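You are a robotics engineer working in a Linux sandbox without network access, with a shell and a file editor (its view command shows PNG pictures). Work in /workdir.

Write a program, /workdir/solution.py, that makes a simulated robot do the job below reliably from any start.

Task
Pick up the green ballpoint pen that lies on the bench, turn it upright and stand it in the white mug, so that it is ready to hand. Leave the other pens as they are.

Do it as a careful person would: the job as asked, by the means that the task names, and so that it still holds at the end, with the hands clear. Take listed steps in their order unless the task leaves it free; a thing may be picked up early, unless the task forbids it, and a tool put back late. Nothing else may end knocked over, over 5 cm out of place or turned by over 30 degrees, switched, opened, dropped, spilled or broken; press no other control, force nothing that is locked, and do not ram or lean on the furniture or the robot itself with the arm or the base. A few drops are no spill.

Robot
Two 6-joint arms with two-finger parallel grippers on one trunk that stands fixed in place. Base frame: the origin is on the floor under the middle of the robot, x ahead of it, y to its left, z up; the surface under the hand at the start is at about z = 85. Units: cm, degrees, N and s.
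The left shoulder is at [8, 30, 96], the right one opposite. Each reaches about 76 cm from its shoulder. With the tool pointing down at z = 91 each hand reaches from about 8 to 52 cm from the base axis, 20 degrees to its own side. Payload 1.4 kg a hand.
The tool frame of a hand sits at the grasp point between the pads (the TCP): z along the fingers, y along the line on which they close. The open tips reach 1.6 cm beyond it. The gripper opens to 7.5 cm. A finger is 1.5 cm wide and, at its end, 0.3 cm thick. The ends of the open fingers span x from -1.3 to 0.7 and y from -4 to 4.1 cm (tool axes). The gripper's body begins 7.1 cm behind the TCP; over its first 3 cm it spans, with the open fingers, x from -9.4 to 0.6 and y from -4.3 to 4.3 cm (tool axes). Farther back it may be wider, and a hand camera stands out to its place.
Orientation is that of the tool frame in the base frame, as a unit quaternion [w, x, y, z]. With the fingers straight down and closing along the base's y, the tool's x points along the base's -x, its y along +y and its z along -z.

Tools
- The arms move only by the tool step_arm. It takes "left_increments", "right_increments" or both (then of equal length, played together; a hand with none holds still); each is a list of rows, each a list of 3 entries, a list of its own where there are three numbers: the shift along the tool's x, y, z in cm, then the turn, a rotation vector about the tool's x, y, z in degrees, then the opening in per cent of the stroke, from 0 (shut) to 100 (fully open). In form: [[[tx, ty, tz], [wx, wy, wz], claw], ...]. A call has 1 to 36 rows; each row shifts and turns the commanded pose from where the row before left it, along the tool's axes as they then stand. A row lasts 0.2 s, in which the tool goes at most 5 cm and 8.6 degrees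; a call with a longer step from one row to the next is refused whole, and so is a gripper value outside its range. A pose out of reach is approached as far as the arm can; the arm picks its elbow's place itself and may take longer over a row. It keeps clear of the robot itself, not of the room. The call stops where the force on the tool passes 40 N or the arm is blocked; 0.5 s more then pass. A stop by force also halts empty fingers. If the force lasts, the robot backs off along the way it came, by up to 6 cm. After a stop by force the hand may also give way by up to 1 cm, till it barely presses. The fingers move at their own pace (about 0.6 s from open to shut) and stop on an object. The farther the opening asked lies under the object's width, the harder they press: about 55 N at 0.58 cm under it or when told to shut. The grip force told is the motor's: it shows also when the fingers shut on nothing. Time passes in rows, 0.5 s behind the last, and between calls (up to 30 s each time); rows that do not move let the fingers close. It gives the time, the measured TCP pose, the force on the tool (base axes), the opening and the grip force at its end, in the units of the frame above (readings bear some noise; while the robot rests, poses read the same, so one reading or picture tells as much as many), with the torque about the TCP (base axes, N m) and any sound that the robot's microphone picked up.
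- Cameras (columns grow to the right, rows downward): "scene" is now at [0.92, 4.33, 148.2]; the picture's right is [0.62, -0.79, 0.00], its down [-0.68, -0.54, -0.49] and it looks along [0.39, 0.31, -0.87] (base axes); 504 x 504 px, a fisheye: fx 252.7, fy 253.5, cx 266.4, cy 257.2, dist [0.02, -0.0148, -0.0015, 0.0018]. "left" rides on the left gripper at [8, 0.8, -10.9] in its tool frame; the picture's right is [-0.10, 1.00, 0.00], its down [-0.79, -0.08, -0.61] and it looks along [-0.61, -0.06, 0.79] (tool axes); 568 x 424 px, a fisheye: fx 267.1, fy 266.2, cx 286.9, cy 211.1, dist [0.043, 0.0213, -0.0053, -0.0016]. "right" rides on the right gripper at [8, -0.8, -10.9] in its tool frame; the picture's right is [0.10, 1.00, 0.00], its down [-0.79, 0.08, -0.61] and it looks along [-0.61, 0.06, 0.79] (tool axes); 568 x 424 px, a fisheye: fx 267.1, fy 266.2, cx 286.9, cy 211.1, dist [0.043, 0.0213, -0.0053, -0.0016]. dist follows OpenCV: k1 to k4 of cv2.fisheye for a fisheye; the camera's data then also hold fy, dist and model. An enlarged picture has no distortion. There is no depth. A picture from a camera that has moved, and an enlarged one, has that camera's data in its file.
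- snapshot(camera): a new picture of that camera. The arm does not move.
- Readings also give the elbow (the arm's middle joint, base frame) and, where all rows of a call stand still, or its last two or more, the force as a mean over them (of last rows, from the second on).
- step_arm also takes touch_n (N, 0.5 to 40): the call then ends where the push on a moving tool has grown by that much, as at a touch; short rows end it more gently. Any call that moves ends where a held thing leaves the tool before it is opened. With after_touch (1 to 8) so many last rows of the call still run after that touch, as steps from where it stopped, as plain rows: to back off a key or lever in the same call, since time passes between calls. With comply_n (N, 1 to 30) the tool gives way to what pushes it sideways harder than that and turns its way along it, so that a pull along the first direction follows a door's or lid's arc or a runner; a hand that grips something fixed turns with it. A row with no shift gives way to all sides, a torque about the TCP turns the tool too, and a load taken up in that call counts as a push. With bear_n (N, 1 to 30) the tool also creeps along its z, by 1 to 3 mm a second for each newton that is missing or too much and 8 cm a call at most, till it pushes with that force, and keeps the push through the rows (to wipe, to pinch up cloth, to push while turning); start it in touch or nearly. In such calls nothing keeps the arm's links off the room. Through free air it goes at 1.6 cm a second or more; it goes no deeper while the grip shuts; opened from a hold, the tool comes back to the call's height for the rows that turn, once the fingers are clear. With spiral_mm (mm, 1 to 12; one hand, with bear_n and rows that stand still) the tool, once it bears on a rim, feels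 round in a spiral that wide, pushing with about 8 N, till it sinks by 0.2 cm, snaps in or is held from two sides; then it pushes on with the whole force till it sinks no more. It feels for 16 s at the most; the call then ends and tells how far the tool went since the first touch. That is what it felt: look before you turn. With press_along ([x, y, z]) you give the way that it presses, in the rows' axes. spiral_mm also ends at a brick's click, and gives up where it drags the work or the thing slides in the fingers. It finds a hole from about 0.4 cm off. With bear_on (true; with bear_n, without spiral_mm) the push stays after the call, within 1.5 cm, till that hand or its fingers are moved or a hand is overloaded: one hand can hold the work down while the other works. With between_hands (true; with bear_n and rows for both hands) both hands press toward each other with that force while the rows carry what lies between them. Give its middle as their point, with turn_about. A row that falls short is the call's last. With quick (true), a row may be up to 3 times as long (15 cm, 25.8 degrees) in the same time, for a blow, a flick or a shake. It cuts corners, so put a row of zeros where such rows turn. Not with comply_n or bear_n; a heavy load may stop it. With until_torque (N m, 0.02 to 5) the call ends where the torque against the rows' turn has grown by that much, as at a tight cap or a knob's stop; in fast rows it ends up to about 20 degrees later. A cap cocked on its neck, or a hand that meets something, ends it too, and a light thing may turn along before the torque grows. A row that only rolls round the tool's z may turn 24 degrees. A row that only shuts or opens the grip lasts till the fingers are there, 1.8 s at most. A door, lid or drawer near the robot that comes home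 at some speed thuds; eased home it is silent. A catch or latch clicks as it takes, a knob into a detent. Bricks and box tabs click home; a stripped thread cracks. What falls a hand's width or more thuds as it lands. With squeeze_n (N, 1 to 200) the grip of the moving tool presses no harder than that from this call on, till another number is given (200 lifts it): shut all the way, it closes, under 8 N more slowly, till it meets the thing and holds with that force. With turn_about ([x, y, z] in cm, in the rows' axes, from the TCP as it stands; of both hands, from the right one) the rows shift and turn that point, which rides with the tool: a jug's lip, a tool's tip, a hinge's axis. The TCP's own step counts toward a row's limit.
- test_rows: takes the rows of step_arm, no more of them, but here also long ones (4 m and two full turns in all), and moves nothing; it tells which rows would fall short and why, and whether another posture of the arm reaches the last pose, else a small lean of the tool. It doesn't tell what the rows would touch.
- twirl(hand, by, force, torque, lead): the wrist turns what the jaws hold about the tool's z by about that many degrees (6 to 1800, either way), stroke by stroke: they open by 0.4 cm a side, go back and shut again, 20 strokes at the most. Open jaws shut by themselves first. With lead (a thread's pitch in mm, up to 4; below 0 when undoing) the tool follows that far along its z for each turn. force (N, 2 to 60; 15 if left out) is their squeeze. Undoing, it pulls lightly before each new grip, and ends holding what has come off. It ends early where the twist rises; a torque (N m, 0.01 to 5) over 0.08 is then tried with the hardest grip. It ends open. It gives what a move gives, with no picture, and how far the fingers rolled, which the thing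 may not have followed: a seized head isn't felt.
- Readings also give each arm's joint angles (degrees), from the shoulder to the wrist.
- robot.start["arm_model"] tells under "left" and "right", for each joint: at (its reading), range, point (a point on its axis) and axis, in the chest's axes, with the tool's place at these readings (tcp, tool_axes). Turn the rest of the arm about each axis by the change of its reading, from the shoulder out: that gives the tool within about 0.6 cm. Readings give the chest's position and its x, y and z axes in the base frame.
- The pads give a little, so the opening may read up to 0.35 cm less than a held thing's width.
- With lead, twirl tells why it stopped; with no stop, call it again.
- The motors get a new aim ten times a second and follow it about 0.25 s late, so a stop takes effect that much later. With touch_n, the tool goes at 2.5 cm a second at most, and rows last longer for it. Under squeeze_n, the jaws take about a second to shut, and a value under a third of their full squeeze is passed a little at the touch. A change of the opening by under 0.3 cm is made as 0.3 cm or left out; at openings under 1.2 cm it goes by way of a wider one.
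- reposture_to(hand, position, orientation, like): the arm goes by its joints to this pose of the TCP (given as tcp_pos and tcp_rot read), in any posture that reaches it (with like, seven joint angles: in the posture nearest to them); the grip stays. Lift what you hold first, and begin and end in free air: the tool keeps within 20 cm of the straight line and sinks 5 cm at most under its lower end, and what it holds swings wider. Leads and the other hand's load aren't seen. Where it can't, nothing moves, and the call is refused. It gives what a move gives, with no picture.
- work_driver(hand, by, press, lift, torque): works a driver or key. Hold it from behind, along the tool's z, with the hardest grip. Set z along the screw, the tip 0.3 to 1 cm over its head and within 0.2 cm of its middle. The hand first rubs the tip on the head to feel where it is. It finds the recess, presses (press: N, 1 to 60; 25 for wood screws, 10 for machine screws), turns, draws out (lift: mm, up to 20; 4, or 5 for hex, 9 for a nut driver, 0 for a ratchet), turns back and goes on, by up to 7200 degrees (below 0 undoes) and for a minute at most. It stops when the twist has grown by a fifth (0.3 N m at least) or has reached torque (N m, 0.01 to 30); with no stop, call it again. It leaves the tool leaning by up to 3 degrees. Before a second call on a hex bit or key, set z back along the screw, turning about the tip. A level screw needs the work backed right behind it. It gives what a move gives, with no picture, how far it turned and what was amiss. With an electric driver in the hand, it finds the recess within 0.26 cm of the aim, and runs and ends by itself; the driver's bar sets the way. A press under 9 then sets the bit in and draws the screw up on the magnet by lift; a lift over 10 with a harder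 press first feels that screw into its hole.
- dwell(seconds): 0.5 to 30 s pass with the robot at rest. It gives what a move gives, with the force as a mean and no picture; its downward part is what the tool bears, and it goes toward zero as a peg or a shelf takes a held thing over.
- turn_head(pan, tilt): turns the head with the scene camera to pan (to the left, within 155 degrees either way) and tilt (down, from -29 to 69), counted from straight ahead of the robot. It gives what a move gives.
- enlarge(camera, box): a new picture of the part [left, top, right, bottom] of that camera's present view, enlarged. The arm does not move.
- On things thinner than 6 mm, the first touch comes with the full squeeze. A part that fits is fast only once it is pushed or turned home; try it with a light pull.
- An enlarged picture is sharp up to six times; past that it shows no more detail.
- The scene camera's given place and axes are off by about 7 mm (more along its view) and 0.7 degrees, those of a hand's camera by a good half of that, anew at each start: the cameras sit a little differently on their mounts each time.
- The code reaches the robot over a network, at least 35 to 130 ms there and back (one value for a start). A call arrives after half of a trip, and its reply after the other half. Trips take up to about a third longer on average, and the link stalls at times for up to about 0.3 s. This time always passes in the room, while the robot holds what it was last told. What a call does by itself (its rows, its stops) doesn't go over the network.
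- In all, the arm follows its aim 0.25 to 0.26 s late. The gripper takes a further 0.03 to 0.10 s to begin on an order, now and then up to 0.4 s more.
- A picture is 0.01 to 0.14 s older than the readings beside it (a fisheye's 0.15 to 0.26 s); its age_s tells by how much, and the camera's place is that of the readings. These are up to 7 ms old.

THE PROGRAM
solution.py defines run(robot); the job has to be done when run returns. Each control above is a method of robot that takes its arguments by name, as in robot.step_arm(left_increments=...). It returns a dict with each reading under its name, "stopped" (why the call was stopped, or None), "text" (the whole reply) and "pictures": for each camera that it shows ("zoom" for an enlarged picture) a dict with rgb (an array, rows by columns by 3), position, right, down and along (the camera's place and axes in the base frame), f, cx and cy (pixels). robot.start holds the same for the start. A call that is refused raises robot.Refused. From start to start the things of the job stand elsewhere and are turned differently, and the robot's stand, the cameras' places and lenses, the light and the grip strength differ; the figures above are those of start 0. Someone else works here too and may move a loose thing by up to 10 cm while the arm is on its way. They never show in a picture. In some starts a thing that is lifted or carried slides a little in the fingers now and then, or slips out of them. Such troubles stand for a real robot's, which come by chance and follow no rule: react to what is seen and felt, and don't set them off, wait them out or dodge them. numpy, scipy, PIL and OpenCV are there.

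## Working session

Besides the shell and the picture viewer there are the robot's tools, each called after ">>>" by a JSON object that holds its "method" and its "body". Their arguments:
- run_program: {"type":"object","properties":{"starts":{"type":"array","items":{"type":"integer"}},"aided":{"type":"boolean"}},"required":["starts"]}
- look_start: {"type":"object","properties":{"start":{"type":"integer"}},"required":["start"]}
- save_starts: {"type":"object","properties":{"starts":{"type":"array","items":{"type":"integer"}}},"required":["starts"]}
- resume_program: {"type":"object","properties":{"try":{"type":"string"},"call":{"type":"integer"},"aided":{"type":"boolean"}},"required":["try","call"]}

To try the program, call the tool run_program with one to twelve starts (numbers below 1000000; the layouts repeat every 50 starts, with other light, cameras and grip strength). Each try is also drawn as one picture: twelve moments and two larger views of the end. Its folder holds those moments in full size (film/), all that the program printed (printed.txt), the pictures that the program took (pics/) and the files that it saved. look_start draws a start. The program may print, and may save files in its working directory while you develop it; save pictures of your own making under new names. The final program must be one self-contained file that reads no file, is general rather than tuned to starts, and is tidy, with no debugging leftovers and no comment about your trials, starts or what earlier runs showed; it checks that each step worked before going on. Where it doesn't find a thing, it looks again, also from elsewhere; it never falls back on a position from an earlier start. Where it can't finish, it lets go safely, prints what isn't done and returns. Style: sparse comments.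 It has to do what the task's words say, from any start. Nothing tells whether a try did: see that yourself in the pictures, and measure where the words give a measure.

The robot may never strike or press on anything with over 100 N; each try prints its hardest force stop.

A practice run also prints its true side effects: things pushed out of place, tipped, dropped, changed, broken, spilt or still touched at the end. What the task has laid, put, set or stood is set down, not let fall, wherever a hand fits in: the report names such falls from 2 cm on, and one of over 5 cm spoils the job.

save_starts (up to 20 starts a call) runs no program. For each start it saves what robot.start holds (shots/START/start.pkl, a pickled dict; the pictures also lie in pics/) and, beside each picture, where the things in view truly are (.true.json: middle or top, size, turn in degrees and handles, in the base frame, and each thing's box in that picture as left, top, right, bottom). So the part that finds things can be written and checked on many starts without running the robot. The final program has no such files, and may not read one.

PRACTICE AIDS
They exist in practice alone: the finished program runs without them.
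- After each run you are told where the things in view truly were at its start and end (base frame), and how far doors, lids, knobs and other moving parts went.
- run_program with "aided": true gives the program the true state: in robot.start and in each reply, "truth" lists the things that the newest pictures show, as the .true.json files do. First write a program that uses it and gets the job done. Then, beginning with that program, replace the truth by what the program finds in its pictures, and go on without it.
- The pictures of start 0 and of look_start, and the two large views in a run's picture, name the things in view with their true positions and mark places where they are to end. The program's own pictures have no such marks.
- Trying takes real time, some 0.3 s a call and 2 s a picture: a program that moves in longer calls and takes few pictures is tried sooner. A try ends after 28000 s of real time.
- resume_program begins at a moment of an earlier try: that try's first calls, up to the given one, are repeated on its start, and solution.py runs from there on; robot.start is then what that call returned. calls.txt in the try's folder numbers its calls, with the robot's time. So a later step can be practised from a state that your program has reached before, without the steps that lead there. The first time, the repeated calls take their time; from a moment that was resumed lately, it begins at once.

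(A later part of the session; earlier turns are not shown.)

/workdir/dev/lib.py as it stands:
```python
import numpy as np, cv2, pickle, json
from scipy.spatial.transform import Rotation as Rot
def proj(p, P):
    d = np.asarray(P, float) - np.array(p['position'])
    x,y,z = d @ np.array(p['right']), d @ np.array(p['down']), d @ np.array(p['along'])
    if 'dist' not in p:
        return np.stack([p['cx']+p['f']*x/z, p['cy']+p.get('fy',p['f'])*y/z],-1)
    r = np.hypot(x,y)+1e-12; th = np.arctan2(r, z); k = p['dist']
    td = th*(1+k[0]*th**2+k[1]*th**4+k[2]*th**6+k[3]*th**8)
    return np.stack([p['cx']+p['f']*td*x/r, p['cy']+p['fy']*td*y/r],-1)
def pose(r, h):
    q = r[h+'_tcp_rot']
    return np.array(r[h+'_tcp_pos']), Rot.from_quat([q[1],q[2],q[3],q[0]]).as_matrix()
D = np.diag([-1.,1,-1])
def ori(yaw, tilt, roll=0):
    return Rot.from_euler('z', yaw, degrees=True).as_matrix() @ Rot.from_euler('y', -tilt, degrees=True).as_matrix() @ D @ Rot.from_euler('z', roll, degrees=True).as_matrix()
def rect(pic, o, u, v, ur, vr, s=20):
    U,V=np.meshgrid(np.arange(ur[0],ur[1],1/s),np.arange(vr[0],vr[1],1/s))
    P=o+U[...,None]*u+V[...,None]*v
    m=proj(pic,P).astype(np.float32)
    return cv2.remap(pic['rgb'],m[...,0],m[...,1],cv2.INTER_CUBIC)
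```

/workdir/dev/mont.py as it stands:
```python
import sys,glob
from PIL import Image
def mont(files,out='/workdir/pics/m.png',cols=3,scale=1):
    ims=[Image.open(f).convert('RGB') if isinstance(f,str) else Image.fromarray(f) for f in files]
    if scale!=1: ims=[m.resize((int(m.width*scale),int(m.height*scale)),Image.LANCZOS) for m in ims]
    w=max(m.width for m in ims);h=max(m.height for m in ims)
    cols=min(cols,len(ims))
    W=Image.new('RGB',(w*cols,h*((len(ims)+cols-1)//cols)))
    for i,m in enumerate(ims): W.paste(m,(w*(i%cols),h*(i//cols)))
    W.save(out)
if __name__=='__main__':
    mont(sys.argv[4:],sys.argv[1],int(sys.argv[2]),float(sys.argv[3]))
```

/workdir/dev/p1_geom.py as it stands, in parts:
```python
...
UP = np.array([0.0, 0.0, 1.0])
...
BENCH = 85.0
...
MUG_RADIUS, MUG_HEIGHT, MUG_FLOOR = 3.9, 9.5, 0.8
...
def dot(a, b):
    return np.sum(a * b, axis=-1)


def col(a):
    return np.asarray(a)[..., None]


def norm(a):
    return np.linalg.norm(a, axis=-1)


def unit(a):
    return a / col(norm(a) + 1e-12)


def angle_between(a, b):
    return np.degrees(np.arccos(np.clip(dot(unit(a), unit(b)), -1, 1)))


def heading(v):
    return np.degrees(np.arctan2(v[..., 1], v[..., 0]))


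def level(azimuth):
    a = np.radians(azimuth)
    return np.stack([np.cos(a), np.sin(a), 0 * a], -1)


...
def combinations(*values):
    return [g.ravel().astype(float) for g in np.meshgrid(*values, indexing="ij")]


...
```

>>> {"method": "run_program", "body": {"starts": [2,3,4,5,11,14,18,19,20,24,31,34], "aided": true}}

```text
start 2: the program ran to its end; ended at 7 s after 10 calls; force stops 0; side effects: none; picture: runs/009_start2/film.png
truly, at the start (base frame, cm): blank ballpoint pen middle [60.6, -5.1, 85.8], turned 85.0 degrees; mug middle [44.7, 14.6, 89.7], turned 112.0 degrees; blank ballpoint pen middle [61.3, -19.9, 85.7], turned -90.0 degrees; pen case lid middle [71.8, 26.0, 86.9], turned to -0.0 degrees (shut 0.0, open 100.0); pen case middle [72.0, 26.0, 85.8], turned -90.0 degrees; index card middle [73.0, 45.0, 85.1], turned -86.0 degrees; blank ballpoint pen middle [74.9, 12.6, 86.2], turned -90.0 degrees; top drawer unit drawer middle [67.0, 37.0, 58.8], slid to 0.0 (shut 0.0, open 45.5); blank ballpoint pen middle [74.9, 9.6, 86.2], turned -90.0 degrees; blank ballpoint pen middle [74.9, 6.4, 86.2], turned 90.0 degrees; pen tray middle [75.5, 5.0, 85.5], turned -90.0 degrees; pen case lid middle [83.8, 26.5, 86.9], turned to -0.0 degrees (shut 0.0, open 100.0); pen case middle [84.0, 26.5, 85.8], turned -90.0 degrees
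truly, at the end (base frame, cm): blank ballpoint pen middle [60.6, -5.1, 85.8], turned 85.0 degrees; mug middle [44.7, 14.6, 89.7], turned 112.0 degrees; blank ballpoint pen middle [61.3, -19.9, 85.7], turned -90.0 degrees; pen case lid middle [71.8, 26.0, 86.9], turned to -0.0 degrees (shut 0.0, open 100.0); pen case middle [72.0, 26.0, 85.8], turned -90.0 degrees; index card middle [73.0, 45.0, 85.1], turned -86.0 degrees
truly, parts that move: pen case lid turns from 0 (shut) to 100 (open) degrees: -0 at the start, -0 to -0 on the way, -0 at the end; top drawer unit drawer slides from 0 (shut) to 455 (open) mm: 0 at the start, 0 to 0 on the way, 0 at the end; pen case lid turns from 0 (shut) to 100 (open) degrees: -0 at the start, -0 to -0 on the way, -0 at the end; pen case lid turns from 0 (shut) to 100 (open) degrees: -0 at the start, -0 to -0 on the way, -0 at the end
  shot pen [([60.6, -5.1, 85.8], 85.0, 89)] [] [([44.7, 14.6, 89.7], 112.0)]
  shot mug [([60.6, -5.1, 85.8], 85.0, 89)] [] [([44.7, 14.6, 89.7], 112.0)]
  shot wide [([60.6, -5.1, 85.8], 85.0, 89)] [] [([44.7, 14.6, 89.7], 112.0)]

start 3: the program ran to its end; ended at 8 s after 10 calls; force stops 0; side effects: none; picture: runs/009_start3/film.png
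truly, at the start (base frame, cm): blank ballpoint pen middle [65.6, -15.1, 85.8], turned 85.0 degrees; mug middle [55.1, -1.5, 89.7], turned 68.0 degrees; blank ballpoint pen middle [66.3, -29.9, 85.7], turned -90.0 degrees; index card middle [78.0, 35.0, 85.1], turned -86.0 degrees; pen case lid middle [76.8, 16.0, 86.9], turned to -0.0 degrees (shut 0.0, open 100.0); pen case middle [77.0, 16.0, 85.8], turned -90.0 degrees; top drawer unit drawer middle [72.0, 27.0, 58.8], slid to 0.0 (shut 0.0, open 45.5); blank ballpoint pen middle [79.9, -12.4, 86.2], turned -90.0 degrees
truly, at the end (base frame, cm): blank ballpoint pen middle [65.6, -15.1, 85.8], turned 85.0 degrees; mug middle [55.1, -1.5, 89.7], turned 68.0 degrees; blank ballpoint pen middle [66.3, -29.9, 85.7], turned -90.0 degrees
truly, parts that move: pen case lid turns from 0 (shut) to 100 (open) degrees: -0 at the start, -0 to -0 on the way, -0 at the end; top drawer unit drawer slides from 0 (shut) to 455 (open) mm: 0 at the start, 0 to 0 on the way, 0 at the end; pen button slides from 0 (shut) to 5 (open) mm: -0 at the start, -0 to -0 on the way, -0 at the end
  shot pen [([65.6, -15.1, 85.8], 85.0, 89)] [] [([55.1, -1.5, 89.7], 68.0)]
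  shot mug [([65.6, -15.1, 85.8], 85.0, 89)] [] [([55.1, -1.5, 89.7], 68.0)]
  shot wide [([65.6, -15.1, 85.8], 85.0, 89)] [] [([55.1, -1.5, 89.7], 68.0)]

start 4: the program ran to its end; ended at 7 s after 10 calls; force stops 0; side effects: none; picture: runs/009_start4/film.png
truly, at the start (base frame, cm): blank ballpoint pen middle [60.6, -10.1, 85.8], turned 85.0 degrees; mug middle [54.5, -1.3, 89.7], turned -111.0 degrees; blank ballpoint pen middle [61.3, -24.9, 85.7], turned -90.0 degrees; pen case lid middle [71.8, 21.0, 86.9], turned to -0.0 degrees (shut 0.0, open 100.0); pen case middle [72.0, 21.0, 85.8], turned -90.0 degrees; index card middle [73.0, 40.0, 85.1], turned -86.0 degrees; top drawer unit drawer middle [67.0, 32.0, 58.8], slid to 0.0 (shut 0.0, open 45.5); blank ballpoint pen middle [74.9, 7.6, 86.2], turned -90.0 degrees; blank ballpoint pen middle [74.9, -7.4, 86.2], turned -90.0 degrees; blank ballpoint pen middle [74.9, 4.6, 86.2], turned -90.0 degrees; ink pad middle [76.0, 58.0, 85.8], turned -90.0 degrees; pen case lid middle [83.8, 21.5, 86.9], turned to -0.0 degrees (shut 0.0, open 100.0); pen case middle [84.0, 21.5, 85.8], turned -90.0 degrees
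truly, at the end (base frame, cm): blank ballpoint pen middle [60.6, -10.1, 85.8], turned 85.0 degrees; mug middle [54.5, -1.3, 89.7], turned -111.0 degrees; blank ballpoint pen middle [61.3, -24.9, 85.7], turned -90.0 degrees; index card middle [73.0, 40.0, 85.1], turned -86.0 degrees; pen case lid middle [71.8, 21.0, 86.9], turned to -0.0 degrees (shut 0.0, open 100.0); pen case middle [72.0, 21.0, 85.8], turned -90.0 degrees
truly, parts that move: pen case lid turns from 0 (shut) to 100 (open) degrees: -0 at the start, -0 to -0 on the way, -0 at the end; top drawer unit drawer slides from 0 (shut) to 455 (open) mm: 0 at the start, 0 to 0 on the way, 0 at the end; pen case lid turns from 0 (shut) to 100 (open) degrees: -0 at the start, -0 to -0 on the way, -0 at the end; pen case lid turns from 0 (shut) to 100 (open) degrees: -0 at the start, -0 to -0 on the way, -0 at the end; pen button slides from 0 (shut) to 5 (open) mm: -0 at the start, -0 to -0 on the way, -0 at the end
  shot pen [([60.6, -10.1, 85.8], 85.0, 89)] [] [([54.5, -1.3, 89.7], -111.0)]
  shot mug [([60.6, -10.1, 85.8], 85.0, 89)] [([67.5, -10.0, 85.8], [-1.0, -0.01, -0.03])] [([54.5, -1.3, 89.7], -111.0)]
  shot wide [([60.6, -10.1, 85.8], 85.0, 89)] [([67.5, -10.0, 85.8], [-1.0, -0.01, -0.03])] [([54.5, -1.3, 89.7], -111.0)]

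start 5: the program ran to its end; ended at 7 s after 10 calls; force stops 0; side effects: none; picture: runs/009_start5/film.png
truly, at the start (base frame, cm): blank ballpoint pen middle [60.6, -10.1, 85.8], turned 85.0 degrees; mug middle [54.1, 16.3, 89.7], turned -88.0 degrees; blank ballpoint pen middle [61.3, -24.9, 85.7], turned -90.0 degrees; pen button middle [68.2, -24.9, 85.5], slid to -0.0 (shut 0.0, open 0.5); pen case lid middle [71.8, 21.0, 86.9], turned to -0.0 degrees (shut 0.0, open 100.0); pen case middle [72.0, 21.0, 85.8], turned -90.0 degrees; index card middle [73.0, 40.0, 85.1], turned -86.0 degrees; top drawer unit drawer middle [67.0, 32.0, 58.8], slid to 0.0 (shut 0.0, open 45.5); blank ballpoint pen middle [74.9, -7.4, 86.2], turned -90.0 degrees; blank ballpoint pen middle [74.9, 7.6, 86.2], turned -90.0 degrees; blank ballpoint pen middle [74.9, 4.6, 86.2], turned -90.0 degrees; ink pad middle [76.0, 58.0, 85.8], turned -90.0 degrees; pen case lid middle [83.8, 21.5, 86.9], turned to -0.0 degrees (shut 0.0, open 100.0)
truly, at the end (base frame, cm): blank ballpoint pen middle [60.6, -10.1, 85.8], turned 85.0 degrees; mug middle [54.1, 16.3, 89.7], turned -88.0 degrees; blank ballpoint pen middle [61.3, -24.9, 85.7], turned -90.0 degrees; pen button middle [68.2, -24.9, 85.5], slid to -0.0 (shut 0.0, open 0.5); index card middle [73.0, 40.0, 85.1], turned -86.0 degrees; pen case lid middle [71.8, 21.0, 86.9], turned to -0.0 degrees (shut 0.0, open 100.0); pen case middle [72.0, 21.0, 85.8], turned -90.0 degrees
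truly, parts that move: pen button slides from 0 (shut) to 5 (open) mm: -0 at the start, -0 to -0 on the way, -0 at the end; pen case lid turns from 0 (shut) to 100 (open) degrees: -0 at the start, -0 to -0 on the way, -0 at the end; top drawer unit drawer slides from 0 (shut) to 455 (open) mm: 0 at the start, 0 to 0 on the way, 0 at the end; pen case lid turns from 0 (shut) to 100 (open) degrees: -0 at the start, -0 to -0 on the way, -0 at the end; pen case lid turns from 0 (shut) to 100 (open) degrees: -0 at the start, -0 to -0 on the way, -0 at the end
  shot pen [([60.6, -10.1, 85.8], 85.0, 89)] [] [([54.1, 16.3, 89.7], -88.0)]
  shot mug [([60.6, -10.1, 85.8], 85.0, 89)] [([67.5, -10.0, 85.8], [-1.0, -0.01, -0.03])] [([54.1, 16.3, 89.7], -88.0)]
  shot wide [([60.6, -10.1, 85.8], 85.0, 89)] [] [([54.1, 16.3, 89.7], -88.0)]

start 11: the program ran to its end; ended at 8 s after 10 calls; force stops 0; side effects: none; picture: runs/009_start11/film.png
truly, at the start (base frame, cm): blank ballpoint pen middle [60.6, -10.1, 85.8], turned 85.0 degrees; mug middle [46.1, 1.6, 89.7], turned 3.0 degrees; blank ballpoint pen middle [61.3, -24.9, 85.7], turned -90.0 degrees; pen case lid middle [71.8, 21.0, 86.9], turned to -0.0 degrees (shut 0.0, open 100.0); pen case middle [72.0, 21.0, 85.8], turned -90.0 degrees; index card middle [73.0, 40.0, 85.1], turned -86.0 degrees; top drawer unit drawer middle [67.0, 32.0, 58.8], slid to 0.0 (shut 0.0, open 45.5); blank ballpoint pen middle [74.9, -7.4, 86.2], turned -90.0 degrees; blank ballpoint pen middle [74.9, 7.6, 86.2], turned -90.0 degrees; blank ballpoint pen middle [74.9, 4.6, 86.2], turned -90.0 degrees; ink pad middle [76.0, 58.0, 85.8], turned -90.0 degrees
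truly, at the end (base frame, cm): blank ballpoint pen middle [60.6, -10.1, 85.8], turned 85.0 degrees; mug middle [46.1, 1.6, 89.7], turned 3.0 degrees; blank ballpoint pen middle [61.3, -24.9, 85.7], turned -90.0 degrees; index card middle [73.0, 40.0, 85.1], turned -86.0 degrees; pen case lid middle [71.8, 21.0, 86.9], turned to -0.0 degrees (shut 0.0, open 100.0); pen case middle [72.0, 21.0, 85.8], turned -90.0 degrees
truly, parts that move: pen case lid turns from 0 (shut) to 100 (open) degrees: -0 at the start, -0 to -0 on the way, -0 at the end; top drawer unit drawer slides from 0 (shut) to 455 (open) mm: 0 at the start, 0 to 0 on the way, 0 at the end; pen button slides from 0 (shut) to 5 (open) mm: -0 at the start, -0 to -0 on the way, -0 at the end
  shot pen [([60.6, -10.1, 85.8], 85.0, 89)] [] [([46.1, 1.6, 89.7], 3.0)]
  shot mug [([60.6, -10.1, 85.8], 85.0, 89)] [([67.5, -10.0, 85.8], [-1.0, -0.01, -0.03])] [([46.1, 1.6, 89.7], 3.0)]
  shot wide [([60.6, -10.1, 85.8], 85.0, 89)] [] [([46.1, 1.6, 89.7], 3.0)]

start 14: the program ran to its end; ended at 8 s after 10 calls; force stops 0; side effects: none; picture: runs/009_start14/film.png
truly, at the start (base frame, cm): blank ballpoint pen middle [60.6, -5.1, 85.8], turned 85.0 degrees; mug middle [49.4, 9.2, 89.7], turned -16.0 degrees; blank ballpoint pen middle [61.3, -19.9, 85.7], turned -90.0 degrees; pen case lid middle [71.8, 26.0, 86.9], turned to -0.0 degrees (shut 0.0, open 100.0); pen case middle [72.0, 26.0, 85.8], turned -90.0 degrees; index card middle [73.0, 45.0, 85.1], turned -86.0 degrees; blank ballpoint pen middle [74.9, 12.6, 86.2], turned -90.0 degrees; top drawer unit drawer middle [67.0, 37.0, 58.8], slid to 0.0 (shut 0.0, open 45.5); blank ballpoint pen middle [74.9,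 9.6, 86.2], turned -90.0 degrees; blank ballpoint pen middle [74.9, 6.4, 86.2], turned 90.0 degrees; pen tray middle [75.5, 5.0, 85.5], turned -90.0 degrees; pen case lid middle [83.8, 26.5, 86.9], turned to -0.0 degrees (shut 0.0, open 100.0); pen case middle [84.0, 26.5, 85.8], turned -90.0 degrees
truly, at the end (base frame, cm): blank ballpoint pen middle [60.6, -5.1, 85.8], turned 85.0 degrees; mug middle [49.4, 9.2, 89.7], turned -16.0 degrees; blank ballpoint pen middle [61.3, -19.9, 85.7], turned -90.0 degrees; pen case lid middle [71.8, 26.0, 86.9], turned to -0.0 degrees (shut 0.0, open 100.0); pen case middle [72.0, 26.0, 85.8], turned -90.0 degrees; index card middle [73.0, 45.0, 85.1], turned -86.0 degrees
truly, parts that move: pen case lid turns from 0 (shut) to 100 (open) degrees: -0 at the start, -0 to -0 on the way, -0 at the end; top drawer unit drawer slides from 0 (shut) to 455 (open) mm: 0 at the start, 0 to 0 on the way, 0 at the end; pen case lid turns from 0 (shut) to 100 (open) degrees: -0 at the start, -0 to -0 on the way, -0 at the end; pen case lid turns from 0 (shut) to 100 (open) degrees: -0 at the start, -0 to -0 on the way, -0 at the end; pen button slides from 0 (shut) to 5 (open) mm: -0 at the start, -0 to -0 on the way, -0 at the end
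  shot pen [([60.6, -5.1, 85.8], 85.0, 89)] [] [([49.4, 9.2, 89.7], -16.0)]
  shot mug [([60.6, -5.1, 85.8], 85.0, 89)] [] [([49.4, 9.2, 89.7], -16.0)]
  shot wide [([60.6, -5.1, 85.8], 85.0, 89)] [] [([49.4, 9.2, 89.7], -16.0)]

start 18: the program ran to its end; ended at 7 s after 10 calls; force stops 0; side effects: none; picture: runs/009_start18/film.png
truly, at the start (base frame, cm): blank ballpoint pen middle [60.6, -10.1, 85.8], turned 85.0 degrees; mug middle [48.5, -1.7, 89.7], turned -23.0 degrees; blank ballpoint pen middle [61.3, -24.9, 85.7], turned -90.0 degrees; pen case lid middle [71.8, 21.0, 86.9], turned to -0.0 degrees (shut 0.0, open 100.0); pen case middle [72.0, 21.0, 85.8], turned -90.0 degrees; index card middle [73.0, 40.0, 85.1], turned -86.0 degrees; top drawer unit drawer middle [67.0, 32.0, 58.8], slid to 0.0 (shut 0.0, open 45.5); blank ballpoint pen middle [74.9, 7.6, 86.2], turned -90.0 degrees; blank ballpoint pen middle [74.9, -7.4, 86.2], turned -90.0 degrees; blank ballpoint pen middle [74.9, 4.6, 86.2], turned -90.0 degrees; ink pad middle [76.0, 58.0, 85.8], turned -90.0 degrees; pen case lid middle [83.8, 21.5, 86.9], turned to -0.0 degrees (shut 0.0, open 100.0)
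truly, at the end (base frame, cm): blank ballpoint pen middle [60.6, -10.1, 85.8], turned 85.0 degrees; mug middle [48.5, -1.7, 89.7], turned -23.0 degrees; blank ballpoint pen middle [61.3, -24.9, 85.7], turned -90.0 degrees; index card middle [73.0, 40.0, 85.1], turned -86.0 degrees; pen case lid middle [71.8, 21.0, 86.9], turned to -0.0 degrees (shut 0.0, open 100.0); pen case middle [72.0, 21.0, 85.8], turned -90.0 degrees
truly, parts that move: pen case lid turns from 0 (shut) to 100 (open) degrees: -0 at the start, -0 to -0 on the way, -0 at the end; top drawer unit drawer slides from 0 (shut) to 455 (open) mm: 0 at the start, 0 to 0 on the way, 0 at the end; pen case lid turns from 0 (shut) to 100 (open) degrees: -0 at the start, -0 to -0 on the way, -0 at the end; pen case lid turns from 0 (shut) to 100 (open) degrees: -0 at the start, -0 to -0 on the way, -0 at the end; pen button slides from 0 (shut) to 5 (open) mm: -0 at the start, -0 to -0 on the way, -0 at the end
  shot pen [([60.6, -10.1, 85.8], 85.0, 89)] [] [([48.5, -1.7, 89.7], -23.0)]
  shot mug [([60.6, -10.1, 85.8], 85.0, 89)] [([67.5, -10.0, 85.8], [-1.0, -0.01, -0.03])] [([48.5, -1.7, 89.7], -23.0)]
  shot wide [([60.6, -10.1, 85.8], 85.0, 89)] [([67.5, -10.0, 85.8], [-1.0, -0.01, -0.03])] [([48.5, -1.7, 89.7], -23.0)]

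start 19: the program ran to its end; ended at 7 s after 10 calls; force stops 0; side effects: none; picture: runs/009_start19/film.png
truly, at the start (base frame, cm): blank ballpoint pen middle [65.6, -15.1, 85.8], turned 85.0 degrees; mug middle [62.6, 16.3, 89.7], turned 87.0 degrees; blank ballpoint pen middle [66.3, -29.9, 85.7], turned -90.0 degrees; index card middle [78.0, 35.0, 85.1], turned -86.0 degrees; pen case lid middle [76.8, 16.0, 86.9], turned to -0.0 degrees (shut 0.0, open 100.0); pen case middle [77.0, 16.0, 85.8], turned -90.0 degrees; top drawer unit drawer middle [72.0, 27.0, 58.8], slid to 0.0 (shut 0.0, open 45.5); blank ballpoint pen middle [79.9, -12.4, 86.2], turned -90.0 degrees
truly, at the end (base frame, cm): blank ballpoint pen middle [65.6, -15.1, 85.8], turned 85.0 degrees; mug middle [62.6, 16.3, 89.7], turned 87.0 degrees; blank ballpoint pen middle [66.3, -29.9, 85.7], turned -90.0 degrees
truly, parts that move: pen case lid turns from 0 (shut) to 100 (open) degrees: -0 at the start, -0 to -0 on the way, -0 at the end; top drawer unit drawer slides from 0 (shut) to 455 (open) mm: 0 at the start, 0 to 0 on the way, 0 at the end; pen button slides from 0 (shut) to 5 (open) mm: -0 at the start, -0 to -0 on the way, -0 at the end
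  shot pen [([65.6, -15.1, 85.8], 85.0, 89)] [] [([62.6, 16.3, 89.7], 87.0)]
  shot mug [([65.6, -15.1, 85.8], 85.0, 89)] [] [([62.6, 16.3, 89.7], 87.0)]
  shot wide [([65.6, -15.1, 85.8], 85.0, 89)] [] [([62.6, 16.3, 89.7], 87.0)]

start 20: the program ran to its end; ended at 7 s after 10 calls; force stops 0; side effects: none; picture: runs/009_start20/film.png
truly, at the start (base frame, cm): blank ballpoint pen middle [60.6, -10.1, 85.8], turned 85.0 degrees; mug middle [50.3, 14.9, 89.7], turned 15.0 degrees; blank ballpoint pen middle [61.3, -24.9, 85.7], turned -90.0 degrees; pen case lid middle [71.8, 21.0, 86.9], turned to -0.0 degrees (shut 0.0, open 100.0); pen case middle [72.0, 21.0, 85.8], turned -90.0 degrees; index card middle [73.0, 40.0, 85.1], turned -86.0 degrees; top drawer unit drawer middle [67.0, 32.0, 58.8], slid to 0.0 (shut 0.0, open 45.5); blank ballpoint pen middle [74.9, -7.4, 86.2], turned -90.0 degrees; blank ballpoint pen middle [74.9, 7.6, 86.2], turned -90.0 degrees; blank ballpoint pen middle [74.9, 4.6, 86.2], turned -90.0 degrees; ink pad middle [76.0, 58.0, 85.8], turned -90.0 degrees
truly, at the end (base frame, cm): blank ballpoint pen middle [60.6, -10.1, 85.8], turned 85.0 degrees; mug middle [50.3, 14.9, 89.7], turned 15.0 degrees; blank ballpoint pen middle [61.3, -24.9, 85.7], turned -90.0 degrees; index card middle [73.0, 40.0, 85.1], turned -86.0 degrees; pen case lid middle [71.8, 21.0, 86.9], turned to -0.0 degrees (shut 0.0, open 100.0); pen case middle [72.0, 21.0, 85.8], turned -90.0 degrees
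truly, parts that move: pen case lid turns from 0 (shut) to 100 (open) degrees: -0 at the start, -0 to -0 on the way, -0 at the end; top drawer unit drawer slides from 0 (shut) to 455 (open) mm: 0 at the start, 0 to 0 on the way, 0 at the end; pen button slides from 0 (shut) to 5 (open) mm: -0 at the start, -0 to -0 on the way, -0 at the end
  shot pen [([60.6, -10.1, 85.8], 85.0, 89)] [] [([50.3, 14.9, 89.7], 15.0)]
  shot mug [([60.6, -10.1, 85.8], 85.0, 89)] [([67.5, -10.0, 85.8], [-1.0, -0.01, -0.03])] [([50.3, 14.9, 89.7], 15.0)]
  shot wide [([60.6, -10.1, 85.8], 85.0, 89)] [] [([50.3, 14.9, 89.7], 15.0)]

start 24: the program ran to its end; ended at 8 s after 10 calls; force stops 0; side effects: none; picture: runs/009_start24/film.png
truly, at the start (base frame, cm): blank ballpoint pen middle [55.6, -15.1, 85.8], turned 85.0 degrees; mug middle [52.1, 17.0, 89.7], turned 156.0 degrees; blank ballpoint pen middle [56.3, -29.9, 85.7], turned -90.0 degrees; pen button middle [63.2, -29.9, 85.5], slid to -0.0 (shut 0.0, open 0.5); pen button middle [62.5, -15.0, 85.8], slid to -0.0 (shut 0.0, open 0.5); index card middle [68.0, 35.0, 85.1], turned -86.0 degrees; pen case lid middle [66.8, 16.0, 86.9], turned to -0.0 degrees (shut 0.0, open 100.0); pen case middle [67.0, 16.0, 85.8], turned -90.0 degrees; blank ballpoint pen middle [69.9, -12.4, 86.2], turned -90.0 degrees; top drawer unit drawer middle [62.0, 27.0, 58.8], slid to 0.0 (shut 0.0, open 45.5); ink pad middle [71.0, 53.0, 85.8], turned -90.0 degrees; pen tray middle [70.5, -5.0, 85.5], turned -90.0 degrees; blank ballpoint pen middle [69.9, -3.6, 86.2], turned 90.0 degrees; rubber stamp middle [81.0, 33.0, 88.9], turned -80.0 degrees; pen case lid middle [78.8, 16.5, 86.9], turned to -0.0 degrees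 (shut 0.0, open 100.0); blank ballpoint pen middle [69.9, 2.6, 86.2], turned -90.0 degrees
truly, at the end (base frame, cm): blank ballpoint pen middle [55.6, -15.1, 85.8], turned 85.0 degrees; mug middle [52.1, 17.0, 89.7], turned 156.0 degrees; blank ballpoint pen middle [56.3, -29.9, 85.7], turned -90.0 degrees; pen button middle [63.2, -29.9, 85.5], slid to -0.0 (shut 0.0, open 0.5); index card middle [68.0, 35.0, 85.1], turned -86.0 degrees; pen button middle [62.5, -15.0, 85.8], slid to -0.0 (shut 0.0, open 0.5); pen case lid middle [66.8, 16.0, 86.9], turned to -0.0 degrees (shut 0.0, open 100.0); pen case middle [67.0, 16.0, 85.8], turned -90.0 degrees; ink pad middle [71.0, 53.0, 85.8], turned -90.0 degrees
truly, parts that move: pen button slides from 0 (shut) to 5 (open) mm: -0 at the start, -0 to -0 on the way, -0 at the end; pen case lid turns from 0 (shut) to 100 (open) degrees: -0 at the start, -0 to -0 on the way, -0 at the end; top drawer unit drawer slides from 0 (shut) to 455 (open) mm: 0 at the start, 0 to 0 on the way, 0 at the end; pen case lid turns from 0 (shut) to 100 (open) degrees: -0 at the start, -0 to -0 on the way, -0 at the end; pen case lid turns from 0 (shut) to 100 (open) degrees: -0 at the start, -0 to -0 on the way, -0 at the end
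  shot pen [([55.6, -15.1, 85.8], 85.0, 89)] [([62.5, -15.0, 85.8], [-1.0, -0.01, -0.03])] [([52.1, 17.0, 89.7], 156.0)]
  shot mug [([55.6, -15.1, 85.8], 85.0, 89)] [([62.5, -15.0, 85.8], [-1.0, -0.01, -0.03])] [([52.1, 17.0, 89.7], 156.0)]
  shot wide [([55.6, -15.1, 85.8], 85.0, 89)] [([62.5, -15.0, 85.8], [-1.0, -0.01, -0.03])] [([52.1, 17.0, 89.7], 156.0)]

start 31: the program ran to its end; ended at 7 s after 10 calls; force stops 0; side effects: none; picture: runs/009_start31/film.png
truly, at the start (base frame, cm): blank ballpoint pen middle [65.6, -10.1, 85.8], turned 85.0 degrees; mug middle [63.5, 9.9, 89.7], turned -134.0 degrees; blank ballpoint pen middle [66.3, -24.9, 85.7], turned -90.0 degrees; pen case lid middle [76.8, 21.0, 86.9], turned to -0.0 degrees (shut 0.0, open 100.0); pen case middle [77.0, 21.0, 85.8], turned -90.0 degrees; index card middle [78.0, 40.0, 85.1], turned -86.0 degrees; top drawer unit drawer middle [72.0, 32.0, 58.8], slid to 0.0 (shut 0.0, open 45.5)
truly, at the end (base frame, cm): blank ballpoint pen middle [65.6, -10.1, 85.8], turned 85.0 degrees; mug middle [63.5, 9.9, 89.7], turned -134.0 degrees; blank ballpoint pen middle [66.3, -24.9, 85.7], turned -90.0 degrees
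truly, parts that move: pen case lid turns from 0 (shut) to 100 (open) degrees: -0 at the start, -0 to -0 on the way, -0 at the end; top drawer unit drawer slides from 0 (shut) to 455 (open) mm: 0 at the start, 0 to 0 on the way, 0 at the end
  shot pen [([65.6, -10.1, 85.8], 85.0, 89)] [] [([63.5, 9.9, 89.7], -134.0)]
  shot mug [([65.6, -10.1, 85.8], 85.0, 89)] [] [([63.5, 9.9, 89.7], -134.0)]
  shot wide [([65.6, -10.1, 85.8], 85.0, 89)] [] [([63.5, 9.9, 89.7], -134.0)]

start 34: the program ran to its end; ended at 7 s after 10 calls; force stops 0; side effects: none; picture: runs/009_start34/film.png
truly, at the start (base frame, cm): blank ballpoint pen middle [60.6, -5.1, 85.8], turned 85.0 degrees; mug middle [52.7, 26.8, 89.7], turned 21.0 degrees; blank ballpoint pen middle [61.3, -19.9, 85.7], turned -90.0 degrees; pen case lid middle [71.8, 26.0, 86.9], turned to -0.0 degrees (shut 0.0, open 100.0); pen case middle [72.0, 26.0, 85.8], turned -90.0 degrees
truly, at the end (base frame, cm): blank ballpoint pen middle [60.6, -5.1, 85.8], turned 85.0 degrees; mug middle [52.7, 26.8, 89.7], turned 21.0 degrees; blank ballpoint pen middle [61.3, -19.9, 85.7], turned -90.0 degrees; pen case lid middle [71.8, 26.0, 86.9], turned to -0.0 degrees (shut 0.0, open 100.0); pen case middle [72.0, 26.0, 85.8], turned -90.0 degrees; index card middle [73.0, 45.0, 85.1], turned -86.0 degrees
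truly, parts that move: pen case lid turns from 0 (shut) to 100 (open) degrees: -0 at the start, -0 to -0 on the way, -0 at the end
  shot pen [([60.6, -5.1, 85.8], 85.0, 89)] [] [([52.7, 26.8, 89.7], 21.0)]
  shot mug [([60.6, -5.1, 85.8], 85.0, 89)] [] [([52.7, 26.8, 89.7], 21.0)]
  shot wide [([60.6, -5.1, 85.8], 85.0, 89)] [] [([52.7, 26.8, 89.7], 21.0)]
```

```bash
cd /workdir/dev; python3 - <<'EOF'
import pickle,glob
from mont import mont
L=[pickle.load(open(f,'rb')) for f in sorted(glob.glob('../runs/009_*/log.pkl'))]
mont([l[1]['zoom']['rgb'] for l in L],cols=6,scale=0.5)
mont([l[2]['zoom']['rgb'] for l in L[:2]],'../pics/m2.png',cols=2)
print(L[0][2]['box'],{k:v for k,v in L[0][2]['zoom'].items() if k!='rgb'})
EOF
```

```text
[131, 130, 401, 400] {'position': array([ 3.8400e+00, -1.0000e-02,  1.4989e+02]), 'right': array([-0.0013, -1.    ,  0.    ]), 'down': array([-0.7423,  0.001 , -0.6701]), 'along': array([ 0.6701, -0.0009, -0.7423]), 'f': 376.7, 'cx': 252.8, 'cy': 233.9, 'age_s': 0.205}
```

View /workdir/pics/m.png

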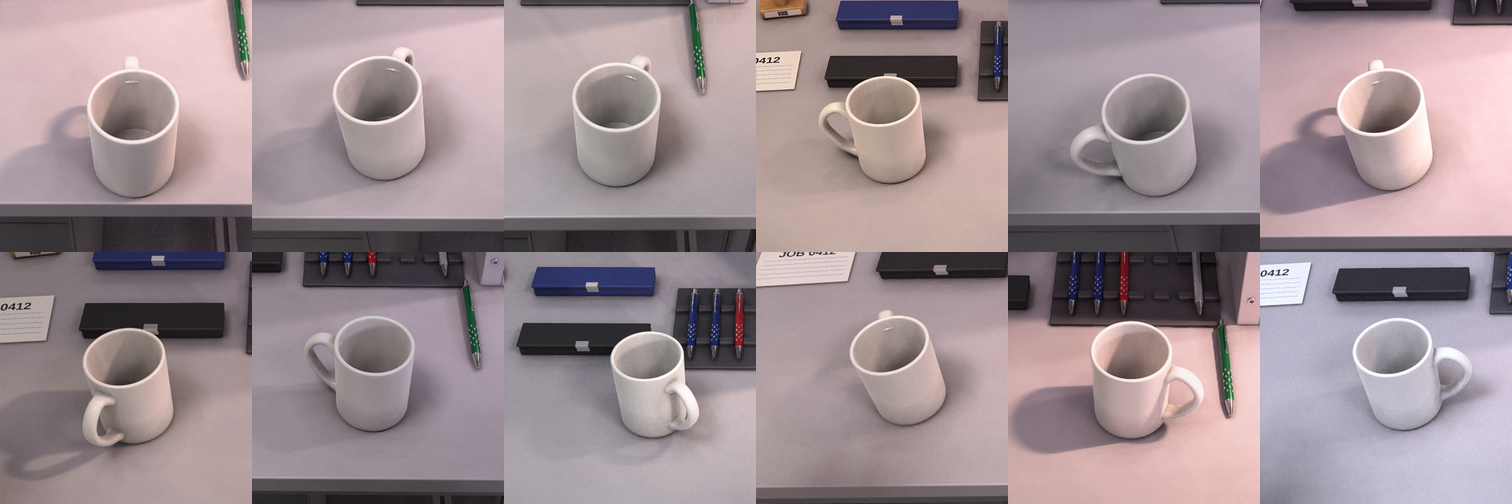

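View /workdir/pics/m2.png

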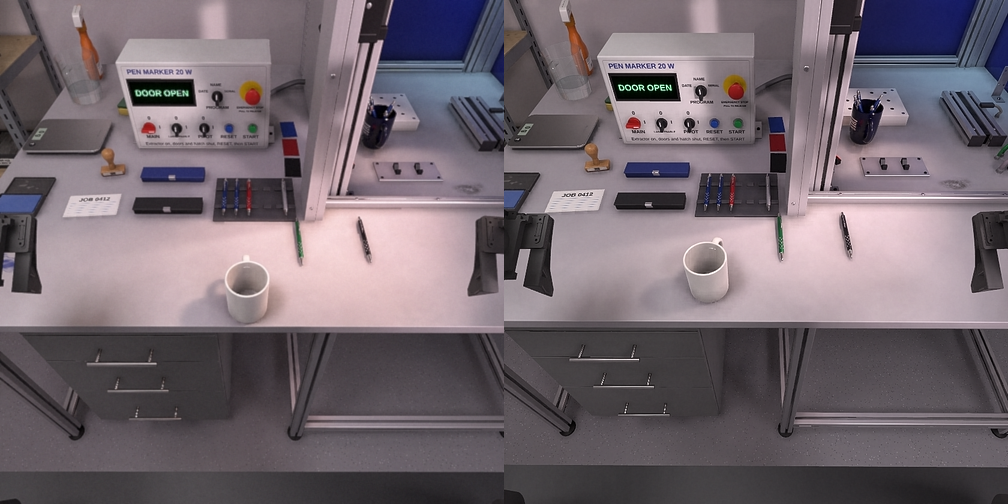

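```bash
cd /workdir/dev; cat > p2_vision.py <<'EOF'


# ---------------------------------------------------------------- cameras

def camera_axes(picture):
    return np.array([picture["right"], picture["down"], picture["along"]], float)


def project(picture, points):
    x, y, z = np.moveaxis((points - np.asarray(picture["position"])) @ camera_axes(picture).T, -1, 0)
    if picture.get("model") == "fisheye":
        r = np.hypot(x, y) + 1e-12
        t = np.arctan2(r, z)
        scale = t * (1 + sum(k * t ** (2 * i + 2) for i, k in enumerate(picture["dist"]))) / r
    else:
        scale = 1 / np.maximum(z, 1e-3)
    fy = picture.get("fy", picture["f"])
    return np.stack([picture["cx"] + picture["f"] * scale * x, picture["cy"] + fy * scale * y], -1)


def rays(picture, pixels):
    """Directions through the pixels of an enlarged picture."""
    x = (pixels[..., 0] - picture["cx"]) / picture["f"]
    y = (pixels[..., 1] - picture["cy"]) / picture.get("fy", picture["f"])
    return unit(np.stack([x, y, np.ones_like(x)], -1) @ camera_axes(picture))


def at_height(picture, pixels, z):
    d, eye = rays(picture, pixels), np.asarray(picture["position"])
    return eye + d * col((z - eye[2]) / np.minimum(d[..., 2], -1e-3))


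def sample(image, pixels):
    return ndimage.map_coordinates(image, [pixels[..., 1], pixels[..., 0]], order=1, mode="nearest")


def in_picture(picture, pixels, border=1):
    rows, columns = picture["rgb"].shape[:2]
    return np.all((pixels >= border) & (pixels <= np.array([columns, rows]) - 1 - border), -1)


def log_grey(picture):
    return np.log(cv2.GaussianBlur(picture["rgb"].mean(-1), (0, 0), 0.7) + 8.0)


# ---------------------------------------------------------------- finding the mug

def rim_scores(picture, centres):
    """How well a bright ring of the rim's size, darker inside, fits round each centre (1 at best)."""
    grey = log_grey(picture)
    total, turns = 0.0, np.arange(0, 360, 10)
    for way in level(turns):
        pixels = [project(picture, centres + MUG_HEIGHT * UP + r * way) for r in MUG_RADIUS + np.array([-0.7, -0.2, 0.3])]
        inner, rim, outer = (sample(grey, uv) for uv in pixels)
        edges = 0.7 * np.tanh((rim - inner) / 0.15) + 0.3 * np.tanh(np.abs(rim - outer) / 0.1)
        total = total + edges * in_picture(picture, pixels[1]) * (rim > np.log(60))
    return total / len(turns)


def find_rim(picture, x_range, y_range, step):
    x, y = combinations(np.arange(*x_range, step), np.arange(*y_range, step))
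    centres = np.stack([x, y, np.full(len(x), BENCH)], -1)
    scores = rim_scores(picture, centres)
    return centres[np.argmax(scores)], scores.max()


def refine_rim(picture, near, reach):
    centre, _ = find_rim(picture, (near[0] - reach, near[0] + reach), (near[1] - reach, near[1] + reach), 0.15)
    return find_rim(picture, (centre[0] - 0.2, centre[0] + 0.2), (centre[1] - 0.2, centre[1] + 0.2), 0.04)
EOF
cat > t3.py <<'EOF'
import time,glob,pickle
exec(open('p1_geom.py').read()+open('p2_vision.py').read())
from mont import mont
from lib import rect
np.set_printoptions(precision=2,suppress=True,linewidth=200)
out=[]
for f in sorted(glob.glob('../runs/009_*/log.pkl')):
    L=pickle.load(open(f,'rb'))
    m=[t for t in L[1]['truth'] if t['name']=='mug'][0]
    h=level(m['yaw']); mc=np.array(m['centre'])-1.9*h; mc[2]=85
    t=time.time()
    c,s=find_rim(L[2]['zoom'],(30,82),(-42,42),0.3)
    x,y=combinations(np.arange(30,82,.3),np.arange(-42,42,.3)); C=np.stack([x,y,0*x+85],-1)
    t=time.time()-t
    sc=rim_scores(L[2]['zoom'],C[norm(C-c)>3]).max()
    c2,s2=refine_rim(L[1]['zoom'],c,1.5)
    print(f[8:20],c-mc,round(s,2),round(sc,2),c2-mc,round(s2,2),round(t,1),m['yaw'])
    if abs(abs(m['yaw'])-90)<25:
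        im=rect(L[1]['zoom'],c2,h,-UP,(0,10),(-11,1),30)
        for k in range(11): cv2.line(im,(k*30,0),(k*30,400),(0,160,160),1); cv2.line(im,(0,k*30),(400,k*30),(0,160,160),1)
        out.append(im)
mont(out,cols=5)
EOF
python3 t3.py
```

```text
009_start11/ [-1.  -0.3  0. ] 0.88 0.74 [-0.99 -0.53  0.  ] 0.92 0.3 3.0
009_start14/ [ 0.73 -0.12  0.  ] 0.8 0.67 [0.77 0.18 0.  ] 0.88 0.3 -16.0
009_start18/ [0.05 1.56 0.  ] 0.88 0.69 [0.09 1.33 0.  ] 0.98 0.3 -23.0
009_start19/ [-0.4 -0.   0. ] 0.88 0.67 [-0.14  0.04  0.  ] 0.99 0.3 87.0
009_start2/l [-1.31 -1.14  0.  ] 0.92 0.68 [-1.46 -1.18  0.  ] 0.99 0.3 112.0
009_start20/ [-0.76  0.59  0.  ] 0.81 0.7 [-0.79  0.48  0.  ] 0.85 0.3 15.0
009_start24/ [-1.04 -0.03  0.  ] 0.9 0.7 [-1.08 -0.03  0.  ] 0.97 0.3 156.0
009_start3/l [0.21 0.56 0.  ] 0.87 0.7 [0.32 0.6  0.  ] 0.98 0.3 68.0
009_start31/ [-0.62 -1.97  0.  ] 0.84 0.72 [-0.58 -1.93  0.  ] 0.95 0.3 -134.0
009_start34/ [ 0.97 -0.62  0.  ] 0.84 0.73 [ 0.63 -0.7   0.  ] 0.94 0.3 21.0
009_start4/l [-0.28  0.43  0.  ] 0.79 0.67 [-0.32  0.39  0.  ] 0.91 0.3 -111.0
009_start5/l [ 0.27 -0.5   0.  ] 0.84 0.73 [ 0.23 -0.69  0.  ] 0.98 0.3 -88.0
```

View /workdir/pics/m.png

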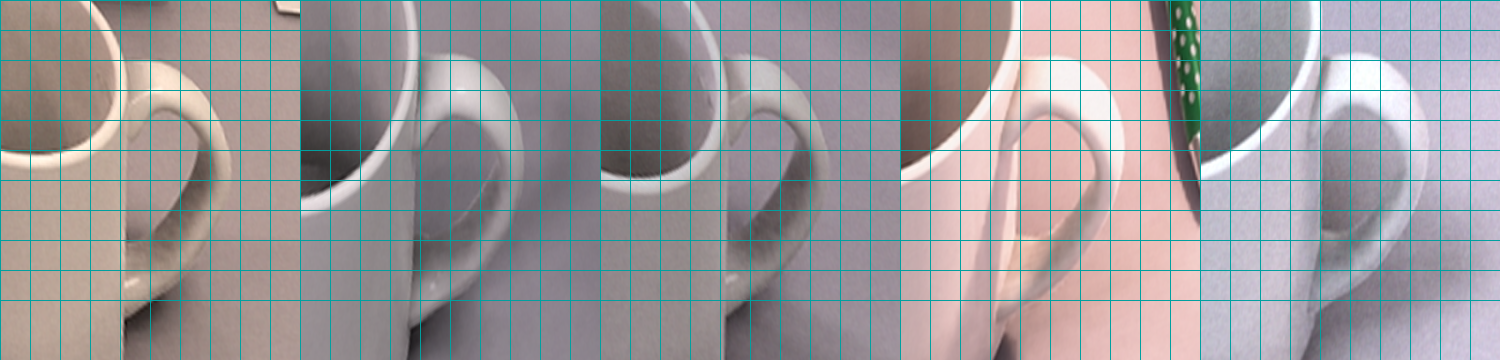

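```bash
cd /workdir/dev; python3 - <<'EOF'
s=open('p2_vision.py').read()
s=s.replace('''        edges = 0.7 * np.tanh((rim - inner) / 0.15) + 0.3 * np.tanh(np.abs(rim - outer) / 0.1)
        total = total + edges * in_picture(picture, pixels[1]) * (rim > np.log(60))
''','''        edges = 0.55 * np.tanh((rim - inner) / 0.12) + 0.45 * np.tanh((rim - outer) / 0.06)
        total = total + np.maximum(edges, 0) * in_picture(picture, pixels[1]) * (inner > rim - 1.2)
''')
s+='''

HANDLE_LINE = np.array([(4.5, 8.1), (5.3, 8.3), (6.3, 7.8), (6.95, 6.6), (7.05, 5.4), (6.6, 4.0), (5.7, 2.6), (4.6, 1.8)])


def find_handle(picture, centre):
    """The level direction in which the outline of a handle fits best, or None."""
    grey, eye = log_grey(picture), np.asarray(picture["position"])
    line = ndimage.zoom(HANDLE_LINE, (4, 1), order=1)
    slope = unit(np.gradient(line, axis=0))
    out = level(np.arange(0, 360, 3))[:, None]
    points = centre + line[:, :1] * out + line[:, 1:] * UP
    tangent, side = slope[:, :1] * out + slope[:, 1:] * UP, np.cross(UP, out)
    view = unit(points - eye)
    across = unit(np.cross(view, tangent))
    half = np.hypot(0.65 * dot(across, side), 0.4 * dot(across, np.cross(side, tangent)))
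    towards_eye = points[..., None, :] - col(np.arange(0.3, 12, 0.3)) * view[..., None, :] - centre
    hidden = ((norm(towards_eye[..., :2]) < MUG_RADIUS + 0.3) & (towards_eye[..., 2] < MUG_HEIGHT + 0.2)).any(-1)
    edges = 0.0
    for sign in (1, -1):
        steps = [np.abs(sample(grey, project(picture, points + sign * col(half + d + 0.12) * across))
                        - sample(grey, project(picture, points + sign * col(half + d - 0.12) * across)))
                 for d in (-0.1, 0.0, 0.1)]
        edges = edges + 0.5 * np.tanh(np.max(steps, 0) / 0.08)
    scores = (edges * ~hidden).sum(-1) / ((~hidden).sum(-1) + 2)
    best = np.argmax(scores)
    rival = scores[angle_between(out[:, 0], out[best, 0]) > 30].max()
    DEBUG.append((scores[best], rival, heading(out[best, 0])))
    return out[best, 0] if scores[best] > 1.15 * rival else None
'''
open('p2_vision.py','w').write(s)
s=open('t3.py').read()
s=s.replace("out=[]","out=[]; DEBUG=[]").replace("    print(f[8","    find_handle(L[1]['zoom'],c2)\n    print(np.array(DEBUG[-1]),f[8")
open('t3.py','w').write(s)
EOF
python3 t3.py; python3 - <<'EOF'
import pickle,numpy as np,cv2
from mont import mont
L=pickle.load(open('../runs/008_start1/log.pkl','rb'))
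ims=[]
for i in (2,9,12):
    im=L[i]['zoom']['rgb'].astype(float)
    R,G,B=np.moveaxis(im,-1,0)
    g=(G-(R+B)/2)/(R+G+B+30)
    g2=(G-np.maximum(R,B))/(G+12)
    ims.append(np.dstack([np.clip(128+g2*255,0,255)]*3).astype(np.uint8))
mont(ims)
im=L[12]['zoom']['rgb']
print(im[300,255:310].tolist())
print({k:v for k,v in L[12]['zoom'].items() if k!='rgb'},L[12]['box'])
EOF
```

```text
[0.77 0.63 3.  ] 009_start11/ [-1.  -0.3  0. ] 0.61 0.35 [-1.   -0.53  0.  ] 0.95 0.4 3.0
[  0.7    0.53 -18.  ] 009_start14/ [ 0.43 -0.12  0.  ] 0.48 0.32 [0.76 0.04 0.  ] 0.56 0.4 -16.0
[  0.67   0.6  -24.  ] 009_start18/ [0.05 1.26 0.  ] 0.83 0.31 [0.09 1.34 0.  ] 0.99 0.3 -23.0
[ 0.92  0.75 84.  ] 009_start19/ [-0.4 -0.   0. ] 0.94 0.39 [-0.14  0.04  0.  ] 1.0 0.4 87.0
[  0.91   0.51 111.  ] 009_start2/l [-1.31 -1.14  0.  ] 0.97 0.35 [-1.61 -1.14  0.  ] 0.99 0.4 112.0
[ 0.79  0.63 15.  ] 009_start20/ [-0.76  0.29  0.  ] 0.59 0.38 [-0.8   0.29  0.  ] 0.78 0.3 15.0
[  0.93   0.82 156.  ] 009_start24/ [-1.04 -0.03  0.  ] 0.94 0.37 [-1.   -0.03  0.  ] 0.98 0.3 156.0
[ 0.88  0.56 66.  ] 009_start3/l [0.21 0.56 0.  ] 0.91 0.38 [0.32 0.6  0.  ] 0.99 0.3 68.0
[   0.85    0.82 -135.  ] 009_start31/ [-0.62 -1.97  0.  ] 0.9 0.34 [-0.58 -1.93  0.  ] 0.98 0.3 -134.0
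[ 0.57  0.54 21.  ] 009_start34/ [ 0.67 -0.62  0.  ] 0.81 0.33 [ 0.6  -0.69  0.  ] 0.97 0.3 21.0
[   0.87    0.81 -111.  ] 009_start4/l [-0.28  0.43  0.  ] 0.85 0.32 [-0.28  0.36  0.  ] 0.95 0.3 -111.0
[  0.86   0.66 -87.  ] 009_start5/l [ 0.27 -0.8   0.  ] 0.89 0.35 [ 0.27 -0.69  0.  ] 0.99 0.3 -88.0
[[178, 163, 169], [154, 136, 145], [118, 99, 109], [122, 103, 113], [127, 107, 117], [127, 108, 118], [125, 107, 116], [138, 121, 130], [81, 66, 74], [24, 15, 20], [30, 34, 30], [58, 79, 62], [62, 96, 67], [91, 132, 95], [81, 127, 89], [50, 101, 63], [68, 124, 85], [68, 123, 87], [31, 79, 47], [18, 60, 33], [17, 56, 32], [18, 56, 34], [20, 58, 34], [19, 57, 32], [19, 56, 32], [20, 56, 33], [18, 55, 31], [18, 53, 30], [18, 53, 30], [17, 51, 30], [19, 51, 30], [20, 54, 32], [21, 56, 32], [24, 58, 35], [27, 61, 38], [26, 61, 36], [31, 65, 41], [33, 67, 43], [39, 68, 45], [45, 69, 48], [59, 73, 57], [112, 111, 105], [129, 120, 124], [120, 106, 116], [124, 109, 121], [124, 111, 122], [123, 108, 119], [122, 107, 119], [121, 105, 116], [118, 102, 113], [120, 105, 117], [120, 105, 116], [113, 98, 109], [127, 110, 120], [161, 141, 153]]
{'position': array([ 44.75,   4.71, 101.31]), 'right': array([ 0.2707,  0.5716, -0.7746]), 'down': array([0.3741, 0.6789, 0.6318]), 'along': array([ 0.887 , -0.4608, -0.0301]), 'f': 354.0, 'cx': 285.9, 'cy': 427.8, 'age_s': 0.185} [131, 0, 441, 278]
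```

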